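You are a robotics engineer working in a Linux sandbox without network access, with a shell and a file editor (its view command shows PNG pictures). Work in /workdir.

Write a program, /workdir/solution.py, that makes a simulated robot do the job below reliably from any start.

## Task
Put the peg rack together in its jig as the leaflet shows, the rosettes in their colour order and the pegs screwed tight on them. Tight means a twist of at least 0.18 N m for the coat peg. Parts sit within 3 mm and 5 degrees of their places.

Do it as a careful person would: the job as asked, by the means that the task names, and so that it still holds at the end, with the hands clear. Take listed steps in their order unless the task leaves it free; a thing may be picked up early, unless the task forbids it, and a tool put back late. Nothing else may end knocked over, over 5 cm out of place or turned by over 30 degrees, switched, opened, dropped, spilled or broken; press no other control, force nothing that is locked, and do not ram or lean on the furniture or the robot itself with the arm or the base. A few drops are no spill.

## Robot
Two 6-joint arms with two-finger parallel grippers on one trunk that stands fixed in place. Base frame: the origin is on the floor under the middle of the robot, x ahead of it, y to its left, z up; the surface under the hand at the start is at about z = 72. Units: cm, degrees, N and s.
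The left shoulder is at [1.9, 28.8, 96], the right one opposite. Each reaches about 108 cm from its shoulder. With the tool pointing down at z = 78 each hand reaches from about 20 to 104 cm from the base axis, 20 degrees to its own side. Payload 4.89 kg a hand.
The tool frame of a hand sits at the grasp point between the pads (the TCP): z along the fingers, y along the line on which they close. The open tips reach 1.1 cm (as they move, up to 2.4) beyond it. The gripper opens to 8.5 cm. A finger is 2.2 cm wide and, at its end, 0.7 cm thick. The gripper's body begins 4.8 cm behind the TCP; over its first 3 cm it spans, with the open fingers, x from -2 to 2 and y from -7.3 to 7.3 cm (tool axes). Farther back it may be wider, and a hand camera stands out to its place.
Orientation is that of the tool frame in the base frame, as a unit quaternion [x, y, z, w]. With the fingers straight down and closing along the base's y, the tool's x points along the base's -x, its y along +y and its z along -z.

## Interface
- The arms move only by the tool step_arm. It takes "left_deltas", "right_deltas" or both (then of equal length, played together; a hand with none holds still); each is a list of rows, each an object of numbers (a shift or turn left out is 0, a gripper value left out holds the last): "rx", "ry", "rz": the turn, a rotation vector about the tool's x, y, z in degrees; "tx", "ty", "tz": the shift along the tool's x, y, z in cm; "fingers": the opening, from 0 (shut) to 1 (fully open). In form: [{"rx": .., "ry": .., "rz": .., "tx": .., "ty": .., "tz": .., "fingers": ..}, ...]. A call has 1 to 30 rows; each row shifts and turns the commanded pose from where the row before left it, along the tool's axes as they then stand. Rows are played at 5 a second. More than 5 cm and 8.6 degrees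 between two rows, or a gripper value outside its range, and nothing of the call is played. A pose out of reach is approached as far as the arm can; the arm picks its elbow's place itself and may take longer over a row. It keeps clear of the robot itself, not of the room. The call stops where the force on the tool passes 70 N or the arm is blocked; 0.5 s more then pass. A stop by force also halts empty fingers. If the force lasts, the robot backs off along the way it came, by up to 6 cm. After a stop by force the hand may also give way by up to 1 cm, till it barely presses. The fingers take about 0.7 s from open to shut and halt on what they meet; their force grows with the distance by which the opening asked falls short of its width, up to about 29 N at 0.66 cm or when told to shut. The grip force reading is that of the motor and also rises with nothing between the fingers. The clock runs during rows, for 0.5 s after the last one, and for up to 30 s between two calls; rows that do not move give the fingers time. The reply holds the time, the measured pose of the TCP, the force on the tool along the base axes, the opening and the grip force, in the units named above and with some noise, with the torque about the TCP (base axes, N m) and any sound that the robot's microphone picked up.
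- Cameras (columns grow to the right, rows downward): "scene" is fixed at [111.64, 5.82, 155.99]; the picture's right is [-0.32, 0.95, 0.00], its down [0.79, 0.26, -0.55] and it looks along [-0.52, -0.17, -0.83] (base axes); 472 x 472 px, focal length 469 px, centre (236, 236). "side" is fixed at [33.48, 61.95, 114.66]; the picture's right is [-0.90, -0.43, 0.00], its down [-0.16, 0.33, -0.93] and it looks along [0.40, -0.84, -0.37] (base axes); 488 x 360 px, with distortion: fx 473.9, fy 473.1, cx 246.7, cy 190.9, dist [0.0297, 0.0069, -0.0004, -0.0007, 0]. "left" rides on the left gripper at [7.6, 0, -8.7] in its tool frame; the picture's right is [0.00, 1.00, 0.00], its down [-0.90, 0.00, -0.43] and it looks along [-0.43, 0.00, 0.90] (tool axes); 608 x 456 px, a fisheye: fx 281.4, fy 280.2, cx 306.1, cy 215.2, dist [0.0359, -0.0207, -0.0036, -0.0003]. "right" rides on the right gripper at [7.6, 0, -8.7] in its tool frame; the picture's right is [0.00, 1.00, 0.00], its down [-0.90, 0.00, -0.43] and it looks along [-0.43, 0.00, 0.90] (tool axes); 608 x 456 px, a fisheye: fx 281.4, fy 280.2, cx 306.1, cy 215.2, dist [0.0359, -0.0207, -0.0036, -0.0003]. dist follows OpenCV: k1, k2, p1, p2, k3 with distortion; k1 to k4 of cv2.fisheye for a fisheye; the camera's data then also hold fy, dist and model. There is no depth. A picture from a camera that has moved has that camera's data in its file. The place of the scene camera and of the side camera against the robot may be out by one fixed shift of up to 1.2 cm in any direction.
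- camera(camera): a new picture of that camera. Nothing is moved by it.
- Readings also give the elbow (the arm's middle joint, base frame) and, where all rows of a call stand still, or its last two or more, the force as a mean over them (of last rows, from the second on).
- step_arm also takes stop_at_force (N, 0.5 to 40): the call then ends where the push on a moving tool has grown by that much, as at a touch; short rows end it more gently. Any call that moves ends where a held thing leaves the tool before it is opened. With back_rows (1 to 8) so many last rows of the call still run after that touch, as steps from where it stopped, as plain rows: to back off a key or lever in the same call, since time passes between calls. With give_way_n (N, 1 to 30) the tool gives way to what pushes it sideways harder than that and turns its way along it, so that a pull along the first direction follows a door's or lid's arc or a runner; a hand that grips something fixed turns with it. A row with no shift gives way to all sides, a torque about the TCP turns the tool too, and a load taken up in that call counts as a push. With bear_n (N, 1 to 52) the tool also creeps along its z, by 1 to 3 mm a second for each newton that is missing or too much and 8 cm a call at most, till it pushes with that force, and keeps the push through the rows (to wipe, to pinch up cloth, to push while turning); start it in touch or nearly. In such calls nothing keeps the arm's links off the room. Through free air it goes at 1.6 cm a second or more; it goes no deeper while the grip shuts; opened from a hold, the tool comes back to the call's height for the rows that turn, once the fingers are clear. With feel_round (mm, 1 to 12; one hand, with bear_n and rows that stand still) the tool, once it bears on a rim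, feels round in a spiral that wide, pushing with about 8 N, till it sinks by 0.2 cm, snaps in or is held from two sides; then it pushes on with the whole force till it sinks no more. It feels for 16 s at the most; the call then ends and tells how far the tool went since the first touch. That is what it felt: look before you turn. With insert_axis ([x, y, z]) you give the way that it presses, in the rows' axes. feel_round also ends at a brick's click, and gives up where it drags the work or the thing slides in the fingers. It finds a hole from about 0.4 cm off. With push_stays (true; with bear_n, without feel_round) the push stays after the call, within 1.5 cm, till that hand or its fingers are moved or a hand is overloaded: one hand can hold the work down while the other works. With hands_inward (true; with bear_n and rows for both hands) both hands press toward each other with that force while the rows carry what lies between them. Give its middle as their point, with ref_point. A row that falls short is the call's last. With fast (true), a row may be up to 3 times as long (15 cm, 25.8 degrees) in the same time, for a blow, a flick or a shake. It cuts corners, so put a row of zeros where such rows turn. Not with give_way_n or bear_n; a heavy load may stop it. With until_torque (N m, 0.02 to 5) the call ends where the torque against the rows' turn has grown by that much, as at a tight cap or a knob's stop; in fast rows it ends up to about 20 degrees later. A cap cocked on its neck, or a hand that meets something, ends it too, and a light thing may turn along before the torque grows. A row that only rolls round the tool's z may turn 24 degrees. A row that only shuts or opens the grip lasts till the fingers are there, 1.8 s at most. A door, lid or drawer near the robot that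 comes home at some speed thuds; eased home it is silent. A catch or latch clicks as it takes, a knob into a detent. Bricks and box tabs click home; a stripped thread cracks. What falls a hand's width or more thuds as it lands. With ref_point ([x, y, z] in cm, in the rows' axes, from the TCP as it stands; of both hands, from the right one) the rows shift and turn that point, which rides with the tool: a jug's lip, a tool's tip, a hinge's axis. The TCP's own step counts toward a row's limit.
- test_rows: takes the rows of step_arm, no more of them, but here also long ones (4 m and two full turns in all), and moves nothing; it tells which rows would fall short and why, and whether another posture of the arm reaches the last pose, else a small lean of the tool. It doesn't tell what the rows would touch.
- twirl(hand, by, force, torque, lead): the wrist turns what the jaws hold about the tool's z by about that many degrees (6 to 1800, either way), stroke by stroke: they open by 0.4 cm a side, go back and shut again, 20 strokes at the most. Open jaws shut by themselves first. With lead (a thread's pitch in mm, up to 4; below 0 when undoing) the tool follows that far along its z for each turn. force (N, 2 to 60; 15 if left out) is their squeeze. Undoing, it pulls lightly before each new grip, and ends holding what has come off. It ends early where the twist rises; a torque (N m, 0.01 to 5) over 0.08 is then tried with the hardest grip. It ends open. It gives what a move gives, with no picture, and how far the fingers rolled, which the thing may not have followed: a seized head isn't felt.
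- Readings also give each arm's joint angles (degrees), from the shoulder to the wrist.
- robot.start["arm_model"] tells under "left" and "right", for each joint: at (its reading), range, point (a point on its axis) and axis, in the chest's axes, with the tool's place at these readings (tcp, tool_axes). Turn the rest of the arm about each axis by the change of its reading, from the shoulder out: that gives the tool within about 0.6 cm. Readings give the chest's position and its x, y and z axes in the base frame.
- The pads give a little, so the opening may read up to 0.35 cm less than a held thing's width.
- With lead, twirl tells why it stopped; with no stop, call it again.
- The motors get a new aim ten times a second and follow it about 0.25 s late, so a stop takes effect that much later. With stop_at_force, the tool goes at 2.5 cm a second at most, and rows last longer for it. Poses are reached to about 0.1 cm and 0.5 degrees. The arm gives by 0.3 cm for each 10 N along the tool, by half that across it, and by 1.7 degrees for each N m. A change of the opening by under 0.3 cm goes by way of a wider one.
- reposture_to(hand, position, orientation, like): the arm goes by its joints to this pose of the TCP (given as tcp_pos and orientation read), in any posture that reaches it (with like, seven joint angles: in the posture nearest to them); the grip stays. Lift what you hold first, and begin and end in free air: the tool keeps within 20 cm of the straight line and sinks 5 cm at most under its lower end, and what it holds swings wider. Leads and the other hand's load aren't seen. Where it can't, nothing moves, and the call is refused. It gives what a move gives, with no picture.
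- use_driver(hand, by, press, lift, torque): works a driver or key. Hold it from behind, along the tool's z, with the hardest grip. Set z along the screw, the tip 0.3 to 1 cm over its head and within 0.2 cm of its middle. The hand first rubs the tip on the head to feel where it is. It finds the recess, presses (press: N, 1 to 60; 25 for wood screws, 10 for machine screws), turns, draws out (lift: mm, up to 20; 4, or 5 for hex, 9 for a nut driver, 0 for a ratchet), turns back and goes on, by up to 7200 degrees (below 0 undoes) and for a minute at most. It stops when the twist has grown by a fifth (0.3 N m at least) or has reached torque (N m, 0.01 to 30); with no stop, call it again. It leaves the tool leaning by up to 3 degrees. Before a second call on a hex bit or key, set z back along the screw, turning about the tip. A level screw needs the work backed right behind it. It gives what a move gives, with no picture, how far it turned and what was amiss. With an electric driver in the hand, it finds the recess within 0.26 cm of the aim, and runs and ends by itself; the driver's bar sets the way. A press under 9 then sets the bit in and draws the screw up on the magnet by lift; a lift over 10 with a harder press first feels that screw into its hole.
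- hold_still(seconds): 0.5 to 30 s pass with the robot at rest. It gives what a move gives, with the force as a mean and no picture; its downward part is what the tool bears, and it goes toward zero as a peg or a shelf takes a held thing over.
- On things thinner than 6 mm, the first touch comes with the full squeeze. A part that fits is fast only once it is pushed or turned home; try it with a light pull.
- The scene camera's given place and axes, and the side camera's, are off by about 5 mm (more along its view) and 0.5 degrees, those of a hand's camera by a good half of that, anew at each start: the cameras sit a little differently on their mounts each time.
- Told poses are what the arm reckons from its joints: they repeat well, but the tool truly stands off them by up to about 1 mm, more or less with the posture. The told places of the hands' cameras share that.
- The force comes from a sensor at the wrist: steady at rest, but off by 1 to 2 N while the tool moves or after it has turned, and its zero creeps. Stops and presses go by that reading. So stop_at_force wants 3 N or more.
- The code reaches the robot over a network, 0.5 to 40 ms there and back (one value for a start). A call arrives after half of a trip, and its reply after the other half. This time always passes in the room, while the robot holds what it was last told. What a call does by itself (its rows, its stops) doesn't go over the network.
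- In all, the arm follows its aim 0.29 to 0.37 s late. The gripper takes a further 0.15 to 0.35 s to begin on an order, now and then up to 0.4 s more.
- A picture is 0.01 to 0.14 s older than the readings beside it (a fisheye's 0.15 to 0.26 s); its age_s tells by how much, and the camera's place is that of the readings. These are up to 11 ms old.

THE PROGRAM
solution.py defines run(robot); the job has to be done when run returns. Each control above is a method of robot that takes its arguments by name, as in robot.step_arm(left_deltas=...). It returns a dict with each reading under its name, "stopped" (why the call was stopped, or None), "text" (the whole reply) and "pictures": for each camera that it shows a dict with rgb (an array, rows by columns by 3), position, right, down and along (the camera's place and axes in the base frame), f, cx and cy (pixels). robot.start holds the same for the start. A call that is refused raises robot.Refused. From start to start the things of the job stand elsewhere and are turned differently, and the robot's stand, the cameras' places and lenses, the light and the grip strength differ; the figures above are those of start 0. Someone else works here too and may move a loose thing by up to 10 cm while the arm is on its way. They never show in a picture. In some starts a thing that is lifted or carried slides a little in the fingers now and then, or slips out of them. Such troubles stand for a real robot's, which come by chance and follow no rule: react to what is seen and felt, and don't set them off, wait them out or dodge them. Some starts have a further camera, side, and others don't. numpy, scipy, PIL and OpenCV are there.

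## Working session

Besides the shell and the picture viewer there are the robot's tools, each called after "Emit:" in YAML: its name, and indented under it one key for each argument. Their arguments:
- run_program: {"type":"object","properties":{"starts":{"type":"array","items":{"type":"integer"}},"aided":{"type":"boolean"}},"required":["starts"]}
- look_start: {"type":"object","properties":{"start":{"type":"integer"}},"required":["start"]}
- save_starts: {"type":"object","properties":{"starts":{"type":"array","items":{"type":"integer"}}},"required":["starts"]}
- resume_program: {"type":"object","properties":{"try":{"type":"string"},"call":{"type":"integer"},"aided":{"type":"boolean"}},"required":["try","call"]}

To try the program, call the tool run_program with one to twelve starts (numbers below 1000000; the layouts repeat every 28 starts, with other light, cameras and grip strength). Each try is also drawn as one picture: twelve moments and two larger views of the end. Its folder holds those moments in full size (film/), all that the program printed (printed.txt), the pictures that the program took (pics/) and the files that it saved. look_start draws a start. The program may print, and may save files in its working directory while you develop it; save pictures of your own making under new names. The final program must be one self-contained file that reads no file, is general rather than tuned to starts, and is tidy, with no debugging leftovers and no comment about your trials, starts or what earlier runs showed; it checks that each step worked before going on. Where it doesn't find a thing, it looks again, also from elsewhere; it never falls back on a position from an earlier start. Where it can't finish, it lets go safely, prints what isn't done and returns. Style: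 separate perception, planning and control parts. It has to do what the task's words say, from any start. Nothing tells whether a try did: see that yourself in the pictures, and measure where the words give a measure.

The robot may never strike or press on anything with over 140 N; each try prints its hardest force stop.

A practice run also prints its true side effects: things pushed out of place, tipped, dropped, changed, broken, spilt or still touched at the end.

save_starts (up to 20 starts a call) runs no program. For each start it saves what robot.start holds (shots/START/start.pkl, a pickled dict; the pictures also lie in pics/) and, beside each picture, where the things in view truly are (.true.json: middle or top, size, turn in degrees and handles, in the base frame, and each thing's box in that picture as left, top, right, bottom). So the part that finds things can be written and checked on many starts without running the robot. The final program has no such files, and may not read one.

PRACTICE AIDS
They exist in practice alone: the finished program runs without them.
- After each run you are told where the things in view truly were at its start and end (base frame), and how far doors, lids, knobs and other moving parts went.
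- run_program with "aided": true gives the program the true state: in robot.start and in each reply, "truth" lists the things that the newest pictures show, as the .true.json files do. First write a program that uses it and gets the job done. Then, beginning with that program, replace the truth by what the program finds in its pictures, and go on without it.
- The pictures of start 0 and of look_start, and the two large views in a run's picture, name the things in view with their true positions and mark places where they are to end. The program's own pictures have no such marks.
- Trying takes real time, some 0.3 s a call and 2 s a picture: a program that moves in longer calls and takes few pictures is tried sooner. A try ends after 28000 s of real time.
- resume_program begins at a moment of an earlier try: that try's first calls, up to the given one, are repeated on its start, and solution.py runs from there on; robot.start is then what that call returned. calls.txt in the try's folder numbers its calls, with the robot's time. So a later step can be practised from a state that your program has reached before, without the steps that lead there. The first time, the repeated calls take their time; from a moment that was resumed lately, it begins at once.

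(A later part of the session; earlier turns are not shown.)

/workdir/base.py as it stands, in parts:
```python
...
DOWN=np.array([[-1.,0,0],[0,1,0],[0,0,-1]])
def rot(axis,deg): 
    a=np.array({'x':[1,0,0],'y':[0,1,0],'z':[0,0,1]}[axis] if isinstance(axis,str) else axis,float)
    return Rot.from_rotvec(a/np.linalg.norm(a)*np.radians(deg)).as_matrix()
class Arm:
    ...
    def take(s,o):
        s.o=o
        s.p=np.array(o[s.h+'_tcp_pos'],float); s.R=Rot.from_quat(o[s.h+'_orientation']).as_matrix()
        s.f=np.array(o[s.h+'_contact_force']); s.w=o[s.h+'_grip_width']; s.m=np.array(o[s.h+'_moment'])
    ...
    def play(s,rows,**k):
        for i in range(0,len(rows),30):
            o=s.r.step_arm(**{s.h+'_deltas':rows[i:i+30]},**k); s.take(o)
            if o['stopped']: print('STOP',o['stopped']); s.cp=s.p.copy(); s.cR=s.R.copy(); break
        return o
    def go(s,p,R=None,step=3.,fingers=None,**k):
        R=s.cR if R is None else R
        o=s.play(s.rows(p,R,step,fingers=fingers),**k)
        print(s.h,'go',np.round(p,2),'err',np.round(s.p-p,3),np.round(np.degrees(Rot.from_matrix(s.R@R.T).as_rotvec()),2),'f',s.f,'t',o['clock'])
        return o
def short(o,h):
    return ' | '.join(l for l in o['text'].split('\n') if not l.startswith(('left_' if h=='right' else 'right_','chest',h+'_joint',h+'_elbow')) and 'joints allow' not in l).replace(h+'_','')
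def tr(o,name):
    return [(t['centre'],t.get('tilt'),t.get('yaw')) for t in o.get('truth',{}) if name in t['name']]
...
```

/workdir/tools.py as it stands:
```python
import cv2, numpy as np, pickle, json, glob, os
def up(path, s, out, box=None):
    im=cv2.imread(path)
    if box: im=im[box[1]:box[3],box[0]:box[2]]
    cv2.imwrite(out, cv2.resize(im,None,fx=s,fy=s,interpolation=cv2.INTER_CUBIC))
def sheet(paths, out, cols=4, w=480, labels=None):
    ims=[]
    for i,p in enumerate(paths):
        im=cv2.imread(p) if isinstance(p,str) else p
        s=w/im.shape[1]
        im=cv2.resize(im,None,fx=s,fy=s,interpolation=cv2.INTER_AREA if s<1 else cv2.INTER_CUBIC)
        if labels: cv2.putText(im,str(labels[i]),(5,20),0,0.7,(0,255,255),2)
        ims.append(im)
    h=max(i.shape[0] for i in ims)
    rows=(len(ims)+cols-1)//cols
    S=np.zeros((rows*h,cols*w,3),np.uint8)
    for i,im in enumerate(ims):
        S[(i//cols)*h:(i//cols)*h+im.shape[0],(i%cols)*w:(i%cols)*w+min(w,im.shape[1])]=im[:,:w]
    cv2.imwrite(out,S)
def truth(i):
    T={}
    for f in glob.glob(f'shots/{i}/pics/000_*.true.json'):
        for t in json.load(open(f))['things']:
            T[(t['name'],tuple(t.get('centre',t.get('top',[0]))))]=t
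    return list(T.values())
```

Emit:
run_program:
  starts: [5,12,22,48,54,51]
  aided: true

```text
start 5: the program ran to its end; ended at 23 s after 24 calls; force stops 0; side effects: none; picture: runs/006_start5/film.png
truly, at the start (base frame, cm): red rosette middle [74.5, 24.0, 74.3], turned -90.0 degrees; yellow rosette middle [62.5, 24.0, 74.3], turned -90.0 degrees; green rosette middle [80.5, 24.0, 74.3], turned -90.0 degrees; blue rosette middle [68.5, 24.0, 74.3], turned -90.0 degrees; shelf bracket middle [61.5, 6.0, 76.5], turned -90.0 degrees; shelf bracket middle [61.5, -3.0, 76.5], turned -90.0 degrees; shelf bracket middle [61.5, -12.0, 76.5], turned -90.0 degrees; rack shelf middle [83.3, -3.0, 77.1], turned -90.0 degrees; coat peg middle [59.7, -36.3, 74.8], turned -43.0 degrees; coat peg middle [67.0, -37.0, 73.5], turned 4.0 degrees; coat peg middle [80.6, -28.6, 75.7], turned 87.0 degrees; coat peg middle [79.6, -34.2, 75.7], turned 108.0 degrees; rack back middle [73.5, -3.0, 74.7], turned -90.0 degrees; rack jig middle [71.5, -3.0, 73.3], turned -90.0 degrees
truly, at the end (base frame, cm): red rosette middle [74.5, 24.0, 74.3], turned -90.0 degrees; yellow rosette middle [62.5, 24.0, 74.3], turned -90.0 degrees; green rosette middle [80.5, 24.0, 74.3], turned -90.0 degrees; blue rosette middle [68.5, 24.0, 74.3], turned -90.0 degrees; shelf bracket middle [61.5, 6.0, 76.5], turned -90.0 degrees; shelf bracket middle [61.5, -3.0, 76.5], turned -90.0 degrees; shelf bracket middle [61.5, -12.0, 76.5], turned -90.0 degrees; rack shelf middle [83.3, -3.0, 77.1], turned -90.0 degrees; coat peg middle [59.7, -36.3, 74.8], turned -43.0 degrees; coat peg middle [67.0, -37.0, 73.5], turned 4.0 degrees; coat peg middle [80.6, -28.6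, 75.7], turned 87.0 degrees; coat peg middle [79.6, -34.2, 75.7], turned 108.0 degrees; rack back middle [73.5, -3.0, 74.7], turned -90.0 degrees; rack jig middle [71.5, -3.0, 73.3], turned -90.0 degrees; rack leaflet middle [97.7, 5.8, 86.2], turned -84.0 degrees; sanding block middle [85.0, 36.5, 73.5], turned -2.0 degrees
wall 1797986500.2776215 69.58665895462036 move 26.054770708084106 pics 43.522552490234375 22.7

start 12: the program ran to its end; ended at 22 s after 24 calls; force stops 0; side effects: none; picture: runs/006_start12/film.png
truly, at the start (base frame, cm): red rosette middle [64.5, 29.0, 74.3], turned -90.0 degrees; yellow rosette middle [52.5, 29.0, 74.3], turned -90.0 degrees; green rosette middle [70.5, 29.0, 74.3], turned -90.0 degrees; blue rosette middle [58.5, 29.0, 74.3], turned -90.0 degrees; shelf bracket middle [51.5, 11.0, 76.5], turned -90.0 degrees; shelf bracket middle [51.5, 2.0, 76.5], turned -90.0 degrees; shelf bracket middle [51.5, -7.0, 76.5], turned -90.0 degrees; rack shelf middle [73.3, 2.0, 77.1], turned -90.0 degrees; coat peg middle [44.9, -32.6, 73.2], turned 0.0 degrees; coat peg middle [51.4, -19.8, 75.7], turned -100.0 degrees; coat peg middle [47.1, 0.2, 74.8], turned 81.0 degrees; coat peg middle [72.4, -29.3, 75.7], turned -154.0 degrees; rack back middle [63.5, 2.0, 74.7], turned -90.0 degrees; rack jig middle [61.5, 2.0, 73.3], turned -90.0 degrees; sanding block middle [75.0, 41.5, 73.5], turned -2.0 degrees; small scrubbing brush middle [74.5, 49.3, 73.7], turned 2.0 degrees
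truly, at the end (base frame, cm): red rosette middle [64.5, 29.0, 74.3], turned -90.0 degrees; yellow rosette middle [52.5, 29.0, 74.3], turned -90.0 degrees; green rosette middle [70.5, 29.0, 74.3], turned -90.0 degrees; blue rosette middle [58.5, 29.0, 74.3], turned -90.0 degrees; shelf bracket middle [51.5, 11.0, 76.5], turned -90.0 degrees; shelf bracket middle [51.5, 2.0, 76.5], turned -90.0 degrees; shelf bracket middle [51.5, -7.0, 76.5], turned -90.0 degrees; rack shelf middle [73.3, 2.0, 77.1], turned -90.0 degrees; coat peg middle [44.9, -32.6, 73.2], turned 0.0 degrees; coat peg middle [51.4, -19.8, 75.7], turned -100.0 degrees; coat peg middle [47.1, 0.2, 74.8], turned 81.0 degrees; coat peg middle [72.4, -29.3, 75.7], turned -154.0 degrees; rack back middle [63.5, 2.0, 74.7], turned -90.0 degrees; rack jig middle [61.5, 2.0, 73.3], turned -90.0 degrees; rack leaflet middle [85.0, 8.0, 86.2], turned -90.0 degrees; sanding block middle [75.0, 41.5, 73.5], turned -2.0 degrees
wall 1797986562.7709537 46.3047821521759 move 20.904261589050293 pics 25.389322996139526 22.4

start 22: the program ran to its end; ended at 22 s after 24 calls; force stops 0; side effects: none; picture: runs/006_start22/film.png
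truly, at the start (base frame, cm): red rosette middle [64.5, 34.0, 74.3], turned -90.0 degrees; yellow rosette middle [52.5, 34.0, 74.3], turned -90.0 degrees; green rosette middle [70.5, 34.0, 74.3], turned -90.0 degrees; blue rosette middle [58.5, 34.0, 74.3], turned -90.0 degrees; shelf bracket middle [51.5, 16.0, 76.5], turned -90.0 degrees; shelf bracket middle [51.5, 7.0, 76.5], turned -90.0 degrees; shelf bracket middle [51.5, -2.0, 76.5], turned -90.0 degrees; rack shelf middle [73.3, 7.0, 77.1], turned -90.0 degrees; coat peg middle [50.9, -15.4, 75.7], turned 76.0 degrees; coat peg middle [53.5, -20.9, 75.7], turned 38.0 degrees; coat peg middle [65.7, -23.6, 75.7], turned -32.0 degrees; coat peg middle [79.2, -11.7, 74.8], turned -2.0 degrees; rack back middle [63.5, 7.0, 74.7], turned -90.0 degrees; rack jig middle [61.5, 7.0, 73.3], turned -90.0 degrees; sanding block middle [75.0, 46.5, 73.5], turned -2.0 degrees; pump head middle [105.5, 38.1, 96.6], turned -91.0 degrees
truly, at the end (base frame, cm): red rosette middle [64.5, 34.0, 74.3], turned -90.0 degrees; yellow rosette middle [52.5, 34.0, 74.3], turned -90.0 degrees; green rosette middle [70.5, 34.0, 74.3], turned -90.0 degrees; blue rosette middle [58.5, 34.0, 74.3], turned -90.0 degrees; shelf bracket middle [51.5, 16.0, 76.5], turned -90.0 degrees; shelf bracket middle [51.5, 7.0, 76.5], turned -90.0 degrees; shelf bracket middle [51.5, -2.0, 76.5], turned -90.0 degrees; rack shelf middle [73.3, 7.0, 77.1], turned -90.0 degrees; coat peg middle [50.9, -15.4, 75.7], turned 76.0 degrees; coat peg middle [53.5, -20.9, 75.7], turned 38.0 degrees; coat peg middle [65.7, -23.6, 75.7], turned -32.0 degrees; coat peg middle [79.2, -11.7, 74.8], turned -2.0 degrees; rack back middle [63.5, 7.0, 74.7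], turned -90.0 degrees; rack jig middle [61.5, 7.0, 73.3], turned -90.0 degrees; rack leaflet middle [89.4, 17.7, 86.2], turned -89.0 degrees; sanding block middle [75.0, 46.5, 73.5], turned -2.0 degrees
wall 1797986496.2263906 66.85674619674683 move 26.831113815307617 pics 39.98967719078064 22.4

start 48: the program ran to its end; ended at 24 s after 24 calls; force stops 0; side effects: none; picture: runs/006_start48/film.png
truly, at the start (base frame, cm): red rosette middle [84.5, 19.0, 74.3], turned -90.0 degrees; yellow rosette middle [72.5, 19.0, 74.3], turned -90.0 degrees; green rosette middle [90.5, 19.0, 74.3], turned -90.0 degrees; blue rosette middle [78.5, 19.0, 74.3], turned -90.0 degrees; shelf bracket middle [71.5, 1.0, 76.5], turned -90.0 degrees; shelf bracket middle [71.5, -8.0, 76.5], turned -90.0 degrees; shelf bracket middle [71.5, -17.0, 76.5], turned -90.0 degrees; rack shelf middle [93.3, -8.0, 77.1], turned -90.0 degrees; coat peg middle [72.2, -31.6, 75.7], turned -132.0 degrees; coat peg middle [88.6, -42.8, 73.2], turned -144.0 degrees; coat peg middle [70.5, -25.5, 75.7], turned 26.0 degrees; coat peg middle [90.5, -35.0, 75.7], turned -90.0 degrees; rack jig middle [81.5, -8.0, 73.3], turned -90.0 degrees; rack back middle [83.5, -8.0, 74.7], turned -90.0 degrees
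truly, at the end (base frame, cm): red rosette middle [84.5, 19.0, 74.3], turned -90.0 degrees; yellow rosette middle [72.5, 19.0, 74.3], turned -90.0 degrees; green rosette middle [90.5, 19.0, 74.3], turned -90.0 degrees; blue rosette middle [78.5, 19.0, 74.3], turned -90.0 degrees; shelf bracket middle [71.5, 1.0, 76.5], turned -90.0 degrees; shelf bracket middle [71.5, -8.0, 76.5], turned -90.0 degrees; shelf bracket middle [71.5, -17.0, 76.5], turned -90.0 degrees; rack shelf middle [93.3, -8.0, 77.1], turned -90.0 degrees; coat peg middle [72.2, -31.6, 75.7], turned -132.0 degrees; coat peg middle [88.6, -42.8, 73.2], turned -144.0 degrees; coat peg middle [70.5, -25.5, 75.7], turned 26.0 degrees; coat peg middle [90.5, -35.0, 75.7], turned -90.0 degrees; rack back middle [83.5, -8.0, 74.7], turned -90.0 degrees; rack jig middle [81.5, -8.0, 73.3], turned -90.0 degrees; rack leaflet middle [106.4, 4.6, 86.2], turned -89.0 degrees; sanding block middle [95.0, 31.5, 73.5], turned -2.0 degrees
wall 1797986500.574513 69.62365698814392 move 25.893591165542603 pics 43.720452547073364 23.8

start 54: the program ran to its end; ended at 23 s after 24 calls; force stops 0; side effects: none; picture: runs/006_start54/film.png
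truly, at the start (base frame, cm): red rosette middle [64.5, 24.0, 74.3], turned -90.0 degrees; yellow rosette middle [52.5, 24.0, 74.3], turned -90.0 degrees; green rosette middle [70.5, 24.0, 74.3], turned -90.0 degrees; blue rosette middle [58.5, 24.0, 74.3], turned -90.0 degrees; shelf bracket middle [51.5, 6.0, 76.5], turned -90.0 degrees; shelf bracket middle [51.5, -3.0, 76.5], turned -90.0 degrees; shelf bracket middle [51.5, -12.0, 76.5], turned -90.0 degrees; rack shelf middle [73.3, -3.0, 77.1], turned -90.0 degrees; coat peg middle [59.0, -32.7, 75.7], turned 70.0 degrees; coat peg middle [47.0, -24.1, 74.8], turned 121.0 degrees; coat peg middle [66.2, -37.1, 73.5], turned -12.0 degrees; coat peg middle [72.4, -27.7, 75.7], turned -80.0 degrees; rack back middle [63.5, -3.0, 74.7], turned -90.0 degrees; rack jig middle [61.5, -3.0, 73.3], turned -90.0 degrees; sanding block middle [75.0, 36.5, 73.5], turned -2.0 degrees; small scrubbing brush middle [74.5, 44.3, 73.7], turned 2.0 degrees
truly, at the end (base frame, cm): red rosette middle [64.5, 24.0, 74.3], turned -90.0 degrees; yellow rosette middle [52.5, 24.0, 74.3], turned -90.0 degrees; green rosette middle [70.5, 24.0, 74.3], turned -90.0 degrees; blue rosette middle [58.5, 24.0, 74.3], turned -90.0 degrees; shelf bracket middle [51.5, 6.0, 76.5], turned -90.0 degrees; shelf bracket middle [51.5, -3.0, 76.5], turned -90.0 degrees; shelf bracket middle [51.5, -12.0, 76.5], turned -90.0 degrees; rack shelf middle [73.3, -3.0, 77.1], turned -90.0 degrees; coat peg middle [59.0, -32.7, 75.7], turned 70.0 degrees; coat peg middle [47.0, -24.1, 74.8], turned 121.0 degrees; coat peg middle [66.2, -37.1, 73.5], turned -12.0 degrees; coat peg middle [72.4, -27.7, 75.7], turned -80.0 degrees; rack back middle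 [63.5, -3.0, 74.7], turned -90.0 degrees; rack jig middle [61.5, -3.0, 73.3], turned -90.0 degrees; rack leaflet middle [84.5, 2.5, 86.2], turned -90.0 degrees; sanding block middle [75.0, 36.5, 73.5], turned -2.0 degrees
wall 1797986561.6229877 46.29737949371338 move 21.018962383270264 pics 25.262872219085693 23.3

start 51: the program ran to its end; ended at 23 s after 24 calls; force stops 0; side effects: none; picture: runs/006_start51/film.png
truly, at the start (base frame, cm): red rosette middle [69.5, 29.0, 74.3], turned -90.0 degrees; yellow rosette middle [57.5, 29.0, 74.3], turned -90.0 degrees; green rosette middle [75.5, 29.0, 74.3], turned -90.0 degrees; blue rosette middle [63.5, 29.0, 74.3], turned -90.0 degrees; shelf bracket middle [56.5, 11.0, 76.5], turned -90.0 degrees; shelf bracket middle [56.5, 2.0, 76.5], turned -90.0 degrees; shelf bracket middle [56.5, -7.0, 76.5], turned -90.0 degrees; rack shelf middle [78.3, 2.0, 77.1], turned -90.0 degrees; coat peg middle [54.8, -24.2, 75.7], turned 59.0 degrees; coat peg middle [56.6, -31.0, 74.8], turned -50.0 degrees; coat peg middle [59.5, -13.3, 75.7], turned -72.0 degrees; coat peg middle [75.0, -36.4, 74.8], turned 148.0 degrees; sanding block middle [80.0, 41.5, 73.5], turned -2.0 degrees; small scrubbing brush middle [79.5, 49.3, 73.7], turned 2.0 degrees; rack leaflet middle [91.2, 14.5, 86.2], turned -89.0 degrees; rack back middle [68.5, 2.0, 74.7], turned -90.0 degrees
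truly, at the end (base frame, cm): red rosette middle [69.5, 29.0, 74.3], turned -90.0 degrees; yellow rosette middle [57.5, 29.0, 74.3], turned -90.0 degrees; green rosette middle [75.5, 29.0, 74.3], turned -90.0 degrees; blue rosette middle [63.5, 29.0, 74.3], turned -90.0 degrees; shelf bracket middle [56.5, 11.0, 76.5], turned -90.0 degrees; shelf bracket middle [56.5, 2.0, 76.5], turned -90.0 degrees; shelf bracket middle [56.5, -7.0, 76.5], turned -90.0 degrees; rack shelf middle [78.3, 2.0, 77.1], turned -90.0 degrees; coat peg middle [54.8, -24.2, 75.7], turned 59.0 degrees; coat peg middle [56.6, -31.0, 74.8], turned -50.0 degrees; coat peg middle [59.5, -13.3, 75.7], turned -72.0 degrees; coat peg middle [75.0, -36.4, 74.8], turned 148.0 degrees; rack back middle [68.5, 2.0, 74.7], turned -90.0 degrees; rack jig middle [66.5, 2.0, 73.3], turned -90.0 degrees; rack leaflet middle [91.2, 14.5, 86.2], turned -89.0 degrees; sanding block middle [80.0, 41.5, 73.5], turned -2.0 degrees
wall 1797986495.0603485 69.74992179870605 move 26.88904309272766 pics 42.846131324768066 23.0
```

```bash
cd /workdir && python3 -c "
from tools import *; from cam import *
ims=[]
for s in (5,12,22,48,54,51):
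    D=pickle.load(open(f'runs/006_start{s}/shots.pkl','rb'))
    S=[p for p in D['shots'] if p['hand']=='right']
    if s==5:
      for p in D['shots']:
        R=Rot.from_quat(p['quat']).as_matrix(); c=Cam(p)
        print(p['hand'],np.round(R.T@(c.pos-p['tcp']),3),np.round(Rot.from_matrix(R.T@c.R).as_euler('zyx',degrees=True),2),p['q'])
    p=S[4]
    im=p['rgb'][::-1,::-1]
    f=cv2.GaussianBlur(im.astype(np.float32),(0,0),1.)+6
    l=np.log(f)
    a=np.clip((l[...,0]-l[...,2])*280,0,255).astype(np.uint8)
    b=np.clip((l[...,1]-l[...,2]-0.8*(l[...,0]-l[...,1]))*600+100,0,255).astype(np.uint8)
    ims+=[np.ascontiguousarray(im[...,::-1]),cv2.cvtColor(a,8),cv2.cvtColor(b,8)]
sheet(ims[:9],'tmp/a.png',3,608);sheet(ims[9:],'tmp/b.png',3,608)
"
```

```text
left [ 7.59 -0.01 -8.67] [ 9.008e+01 -2.547e+01  1.000e-02] [11.1, 32.8, 0.0, 68.3, 101.1, 90.0, 11.1]
right [ 7.57e+00  7.00e-03 -8.70e+00] [ 9.007e+01 -2.551e+01  3.000e-02] [6.3, 29.9, 0.0, 72.9, 102.8, 89.9, 6.4]
left [ 7.61 -0.04 -8.66] [ 9.006e+01 -2.548e+01  1.000e-02] [11.2, 37.0, 0.0, 76.6, 113.7, 90.0, 11.1]
right [ 7.58  -0.033 -8.71 ] [ 9.005e+01 -2.552e+01  5.000e-02] [6.3, 34.4, 0.0, 81.1, 115.6, 89.9, 6.3]
left [ 7.692 -0.026 -8.639] [ 9.008e+01 -2.565e+01  5.000e-02] [11.2, 37.1, 0.0, 76.5, 113.5, 90.0, 101.3]
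right [ 7.61   0.075 -8.71 ] [ 8.999e+01 -2.540e+01 -6.000e-02] [6.3, 34.5, 0.0, 81.0, 115.4, 89.9, 96.3]
left [ 7.568e+00  4.000e-03 -8.671e+00] [ 89.98 -25.44  -0.1 ] [11.2, 37.1, 0.0, 76.5, 113.5, 89.9, -78.7]
right [ 7.646 -0.074 -8.702] [ 89.95 -25.54   0.09] [6.3, 34.4, 0.0, 81.0, 115.4, 89.8, -84.0]
left [ 7.613 -0.012 -8.695] [ 9.008e+01 -2.544e+01 -4.000e-02] [1.3, 31.4, 0.0, 82.8, 114.2, 89.7, 1.2]
right [ 7.61  -0.017 -8.7  ] [ 9.004e+01 -2.553e+01 -2.000e-02] [-3.8, 29.9, 0.0, 85.0, 115.0, 89.9, -4.1]
left [ 7.6   -0.023 -8.66 ] [ 9.000e+01 -2.549e+01 -4.000e-02] [1.5, 20.6, 0.0, 99.3, 119.9, 89.9, 1.4]
right [ 7.573e+00  3.000e-03 -8.705e+00] [ 9.002e+01 -2.543e+01 -3.000e-02] [-4.4, 19.1, 0.0, 101.5, 120.6, 89.9, -4.8]
left [ 7.627 -0.023 -8.685] [ 89.97 -25.54  -0.09] [1.2, 44.8, 0.0, 60.0, 104.7, 89.9, 1.1]
right [ 7.61  -0.017 -8.69 ] [ 9.002e+01 -2.549e+01 -5.000e-02] [-3.3, 43.3, 0.0, 62.5, 105.8, 89.9, -3.6]
left [ 7.61  -0.033 -8.65 ] [ 8.999e+01 -2.547e+01 -5.000e-02] [14.4, 26.5, 0.0, 90.6, 117.0, 89.9, 14.4]
right [ 7.563 -0.037 -8.735] [ 9.002e+01 -2.543e+01 -4.000e-02] [9.1, 23.4, 0.0, 95.1, 118.6, 89.9, 8.7]
```

View /workdir/tmp/a.png

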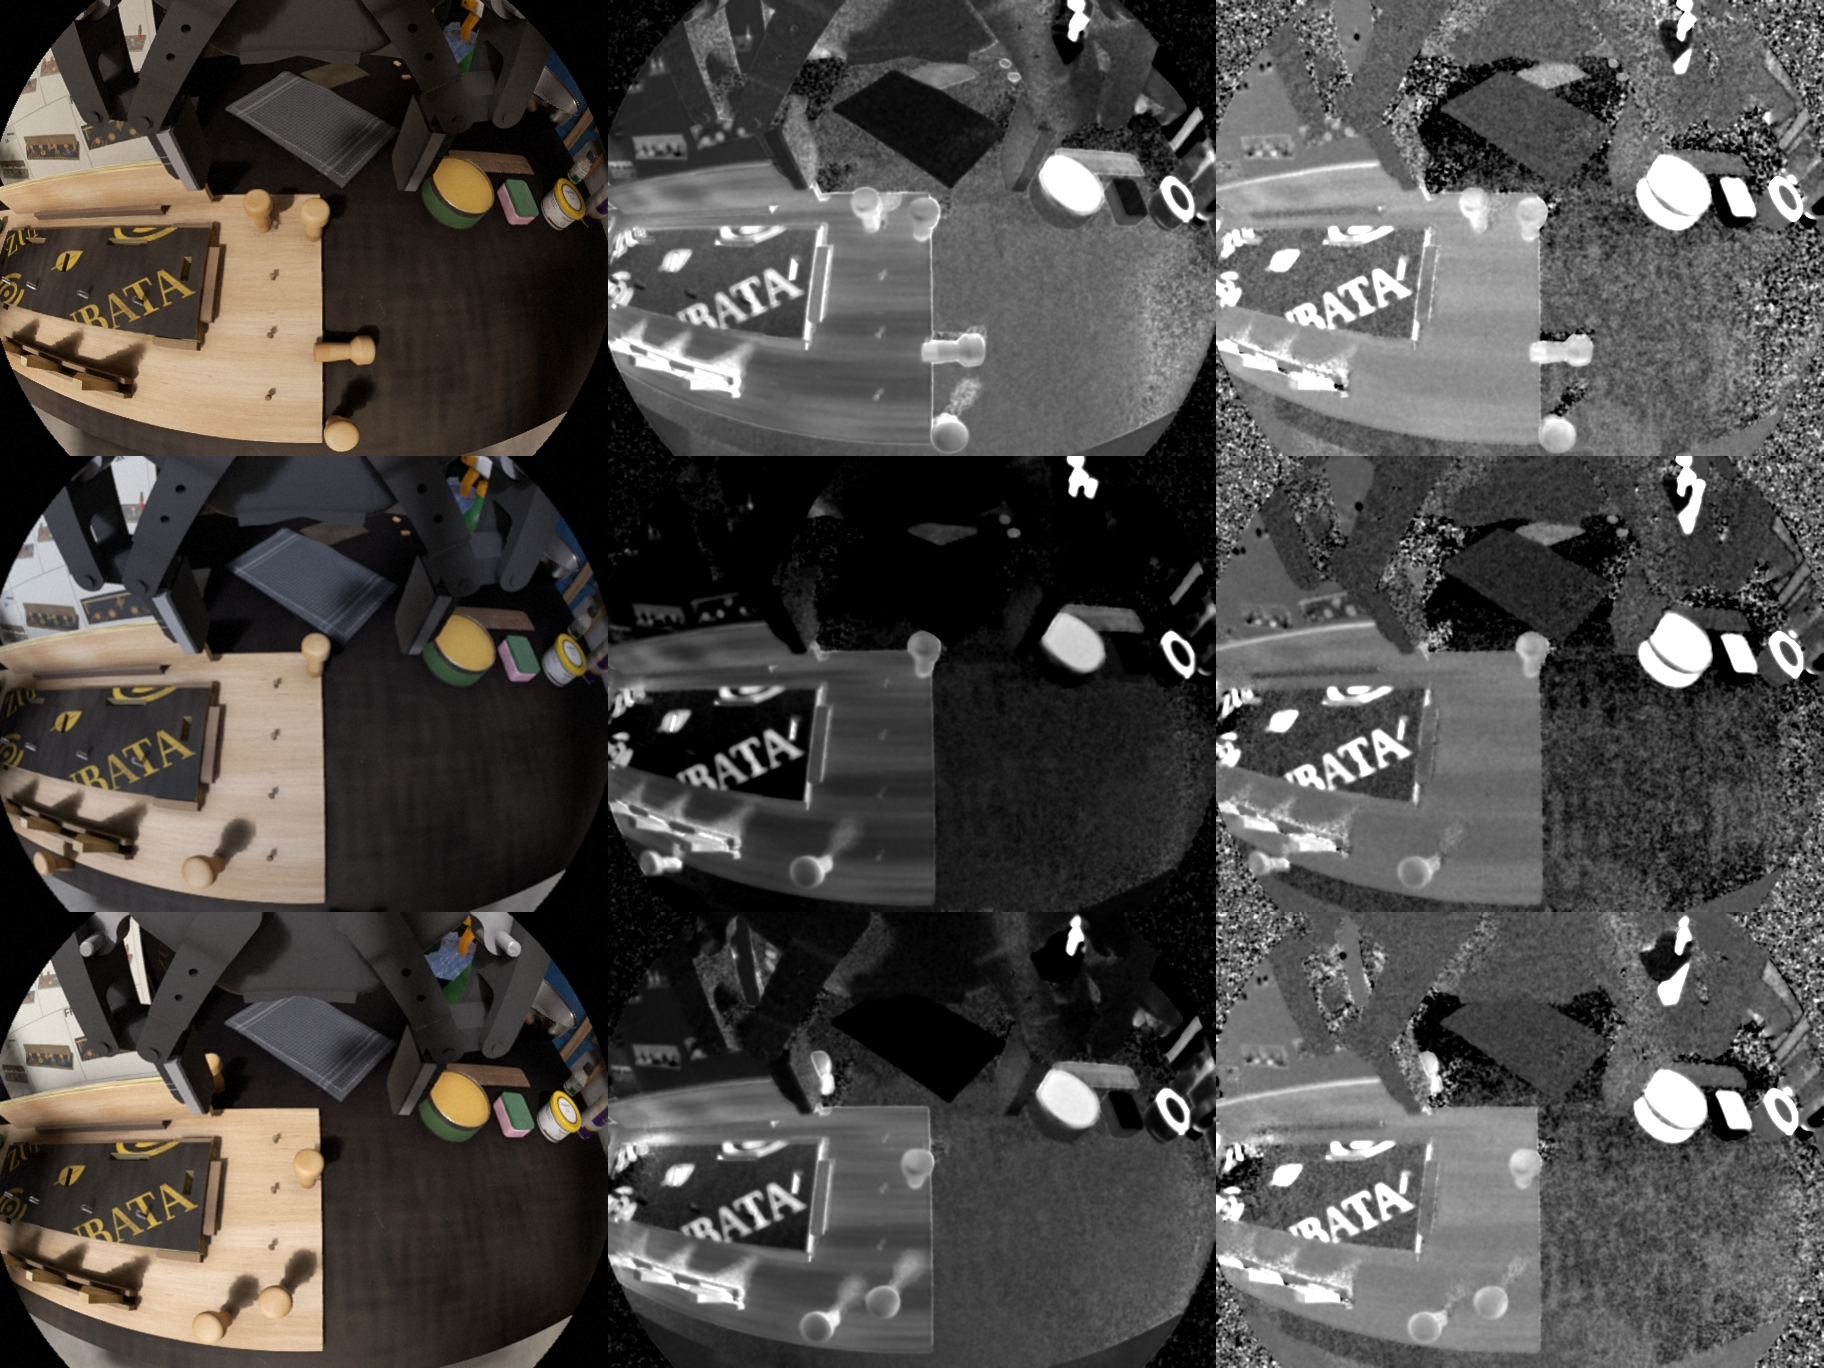

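View /workdir/tmp/b.png

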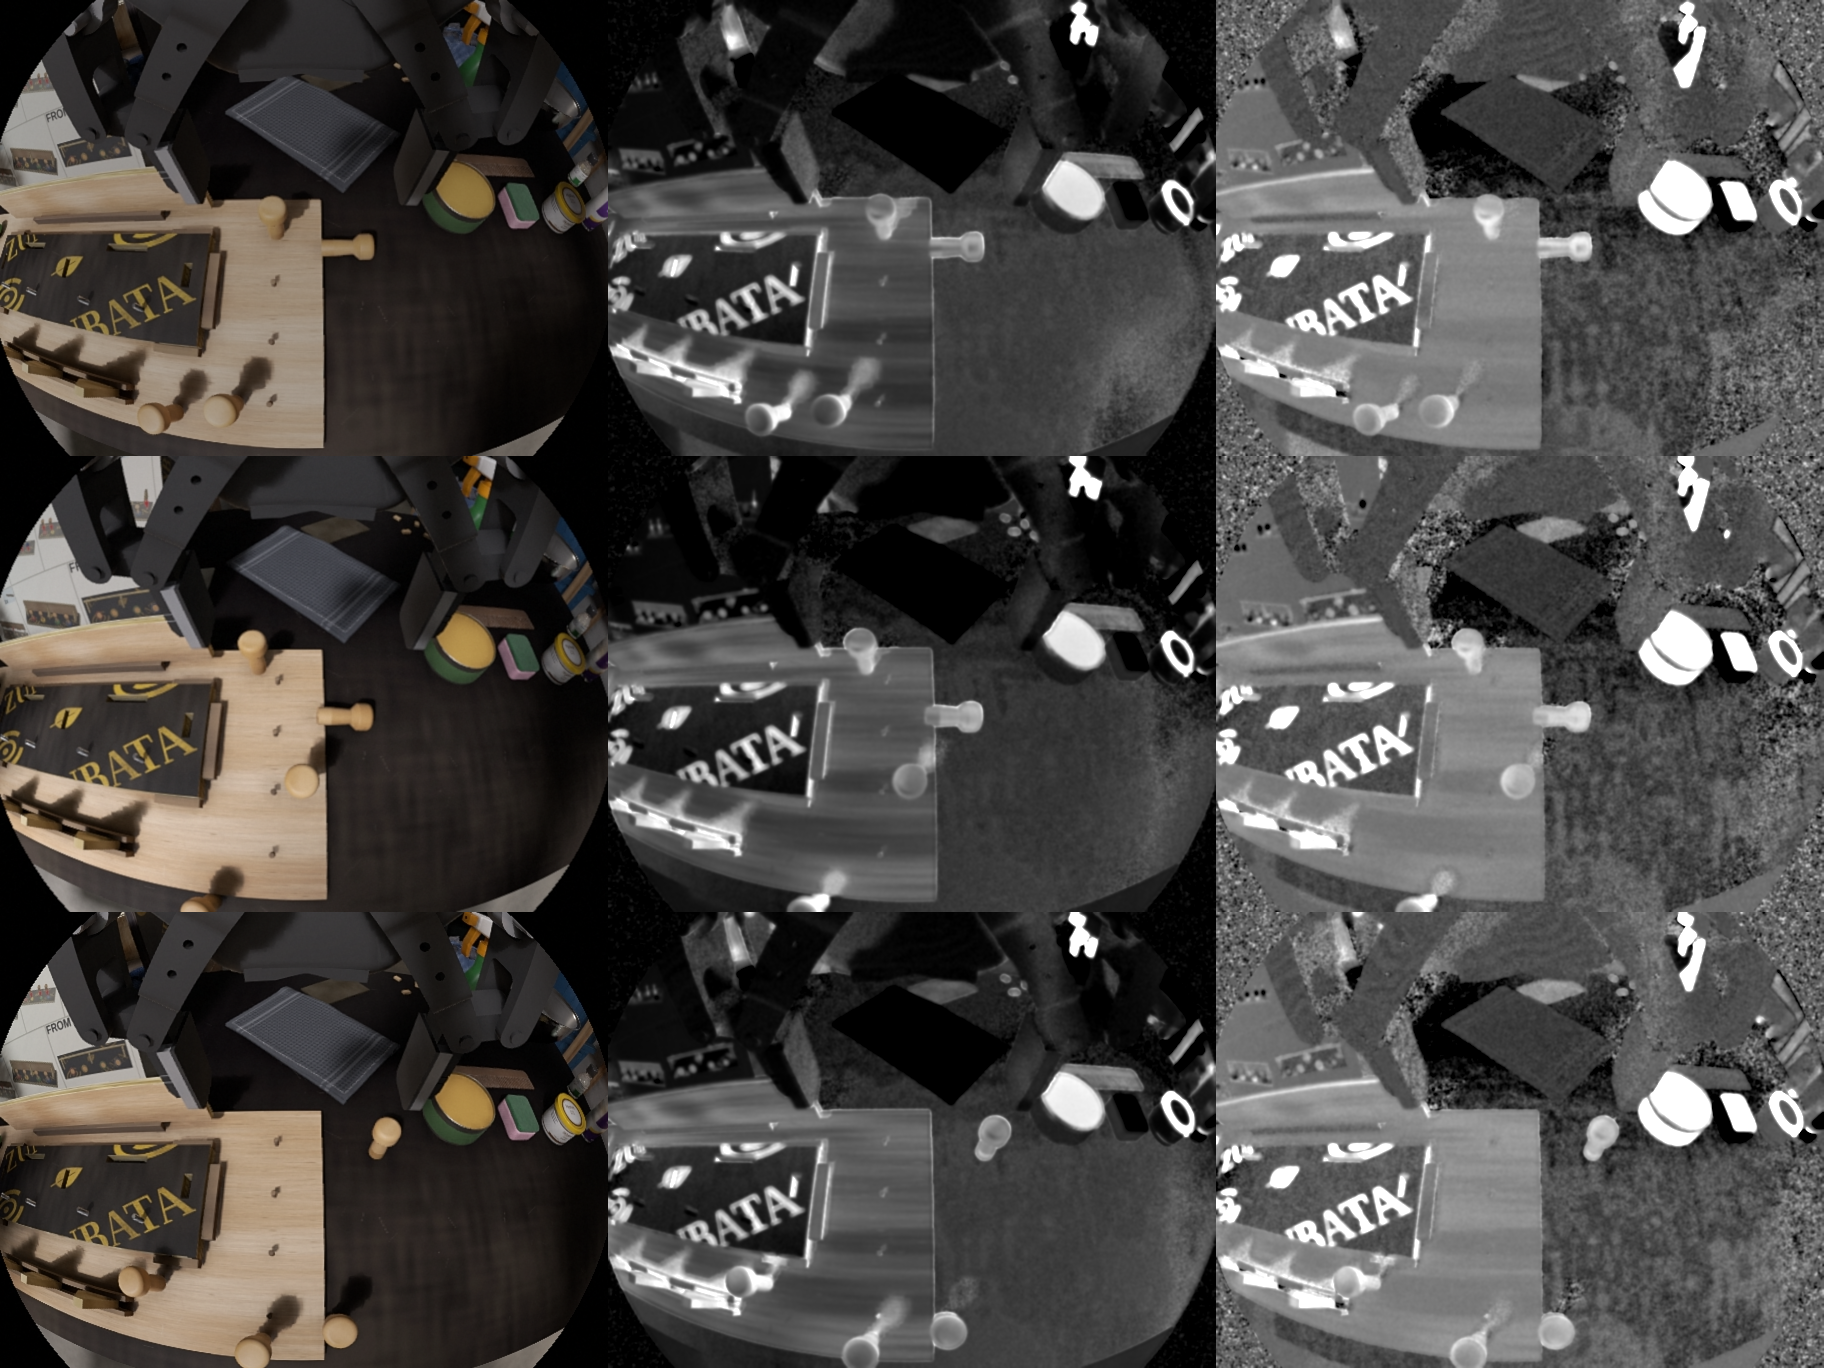

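```bash
cd /workdir && cat >> base.py <<'E'
SH=[]
def snap(robot,A,name=None,still=True):
    if still: A.play([{}]*2)
    o=robot.camera(camera=A.h); p=o['pictures'][A.h]; p['hand']=A.h; p['tcp']=A.p;p['quat']=A.o[A.h+'_orientation'];p['truth']=o.get('truth');p['w']=A.w;SH.append(p)
    pickle.dump(SH,open('shots.pkl','wb'))
    print('shot',len(SH)-1,tr(o,name) if name else '')
    return o
def say(A,tag=''): print('>>',tag,short(A.o,A.h))
def sync(A): A.cp=A.p.copy();A.cR=A.R.copy()
E
cat base.py > solution.py; cat >> solution.py <<'E'
def peg(robot,L,R,c):
    R.go([55,-45,105])
    L.go(c+[-5,27,82],DOWN,fingers=.65);L.go(c+[-5,27,76.35]);L.play([{'fingers':0.}]);L.go(c+[-5,27,81])
    L.go(c+[-2.8,-13.5,81]);L.go(c+[-2.8,-13.5,79.3])
    L.go(c+[-2.8,-13.5,77],step=.15,stop_at_force=4);say(L)
    if L.p[2]>78: L.play([{}]*3,bear_n=10,feel_round=4); say(L)
    L.play([{'fingers':.6}]);L.go(L.cp+[0,0,8]);L.go(c+[-10,30,100])
    p=np.array([74.9,-36.6,78.5])
    R.go(p+[0,0,8],DOWN,fingers=.6);snap(robot,R,'peg')
    R.go(p+[0,0,0]);snap(robot,R);R.play([{'fingers':0.}]);say(R)
    R.go(p+[0,0,6]);R.go(c+[-2.8,-13.5,84.5]);snap(robot,R,'peg')
    R.go(c+[-2.8,-13.5,82.5]);snap(robot,R,'peg')
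    R.go(c+[-2.8,-13.5,80.5],step=.1,stop_at_force=4);say(R);snap(robot,R,'peg')
    R.play([{}]*3,bear_n=8,feel_round=3); say(R);snap(robot,R,'peg')
    for i in range(4):
        R.take(robot.twirl(hand='right',by=360,force=25,torque=0.25,lead=1.0));sync(R);say(R,'twirl');snap(robot,R,'peg')
def bracket(robot,L,R,c):
    R.go([55,-45,105])
    G=rot('z',-90)@DOWN
    L.go(c+[-12,8,88],G,fingers=.4);snap(robot,L)
    L.go(c+[-12,8.3,79.3]);snap(robot,L);L.play([{'fingers':0.}]);say(L);snap(robot,L,'bracket')
    L.go(c+[-12,8.3,83],step=.5);say(L);L.go(c+[-12,8.3,90]);snap(robot,L,'bracket')
    L.go(c+[-4,10,95],DOWN)
    R.go(c+[-4,-10,97],rot('z',90)@rot('y',-80)@DOWN);snap(robot,R,'bracket')
    R.go(c+[-4,0,90],rot('z',90)@rot('y',-80)@DOWN);snap(robot,R,'bracket')
    R.go(c+[-4,-20,100]);R.go([55,-45,105],DOWN)
    L.go(c+[2.0,18,86],DOWN);snap(robot,L,'bracket')
    L.go(c+[2.0,18,81.5],DOWN);snap(robot,L,'bracket')
    L.go(c+[2.0,18,79],step=.1,stop_at_force=4);say(L);snap(robot,L,'bracket')
    L.play([{}]*3,bear_n=15,feel_round=4); say(L);snap(robot,L,'bracket')
    L.play([{}]*8,bear_n=25); say(L);snap(robot,L,'bracket')
    L.play([{}]*8,bear_n=40); say(L);snap(robot,L,'bracket')
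    L.go(L.cp+[0,0,.5],step=.05,stop_at_force=5);say(L);snap(robot,L,'bracket')
def shelf(robot,L,R,c):
    R.go([55,-45,105])
    G=rot('z',-90)@DOWN
    L.go(c+[9.8,0,90],G,fingers=.4);snap(robot,L)
    L.go(c+[9.8,0,80.5]);snap(robot,L);L.play([{'fingers':0.}]);say(L);snap(robot,L,'rack shelf')
    L.go(c+[9.8,0,84],step=.5);say(L);snap(robot,L,'rack shelf')
    L.go(c+[4.2,0,90]);snap(robot,L,'rack shelf')
    R.go(c+[-6,-12,86],rot('y',-60)@DOWN);snap(robot,R,'rack shelf')
    L.go(c+[4.2,0,82.7]);snap(robot,L,'rack shelf');snap(robot,R)
    L.go(c+[4.2,0,80],step=.1,stop_at_force=4);say(L);snap(robot,L,'rack shelf')
    L.play([{}]*3,bear_n=15,feel_round=4); say(L);snap(robot,R,'rack shelf')
    L.play([{}]*8,bear_n=25); say(L);snap(robot,L,'rack shelf')
    L.play([{}]*8,bear_n=40); say(L);snap(robot,R,'rack shelf')
    L.go(L.cp+[0,0,.5],step=.05,stop_at_force=5);say(L);snap(robot,L,'rack shelf')
def lying(robot,L,R,c):
    L.go([55,45,105])
    h=c+[-6.9,-36.6,73.4]
    R.go(h+[0,0,14],DOWN,fingers=.6);snap(robot,R,'peg')
    R.go(h+[7,2,8],DOWN);snap(robot,R,'peg')
    G=rot('z',90)@rot('y',-45)@DOWN
    t=h-G[:,2]*1.7
    R.go(t-G[:,2]*6+[0,0,3],G);R.go(t-G[:,2]*4);snap(robot,R)
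    R.go(t,step=.4,stop_at_force=4);say(R);snap(robot,R);R.play([{'fingers':0.}]);say(R);snap(robot,R,'peg')
    R.go(t+[0,-1,10]);snap(robot,R,'peg')
    G=rot('z',90)@rot('y',38)@DOWN
    h=c+[-6.9,-44,72+4.6];t=h-G[:,2]*1.7
    R.go(t+[0,0,8],G);say(R);snap(robot,R,'peg');print(R.o['right_joint angles'])
    R.go(t+[0,0,1]);R.go(t+[0,0,-1],step=.1,stop_at_force=3);say(R);snap(robot,R,'peg')
    robot.camera(camera='scene');robot.camera(camera='side')
    R.play([{'fingers':.6}]);R.go(R.cp-G[:,2]*5);snap(robot,R,'peg')
def run(robot):
    L=Arm(robot,'left');R=Arm(robot,'right')
    c=np.array(tr(robot.start,'rack shelf')[0][0])-[9.8,0,77.1]
    {-8:peg,-3:bracket,7:shelf,2:lying}[int(c[1])](robot,L,R,c)
E
```

```text
(no output)
```

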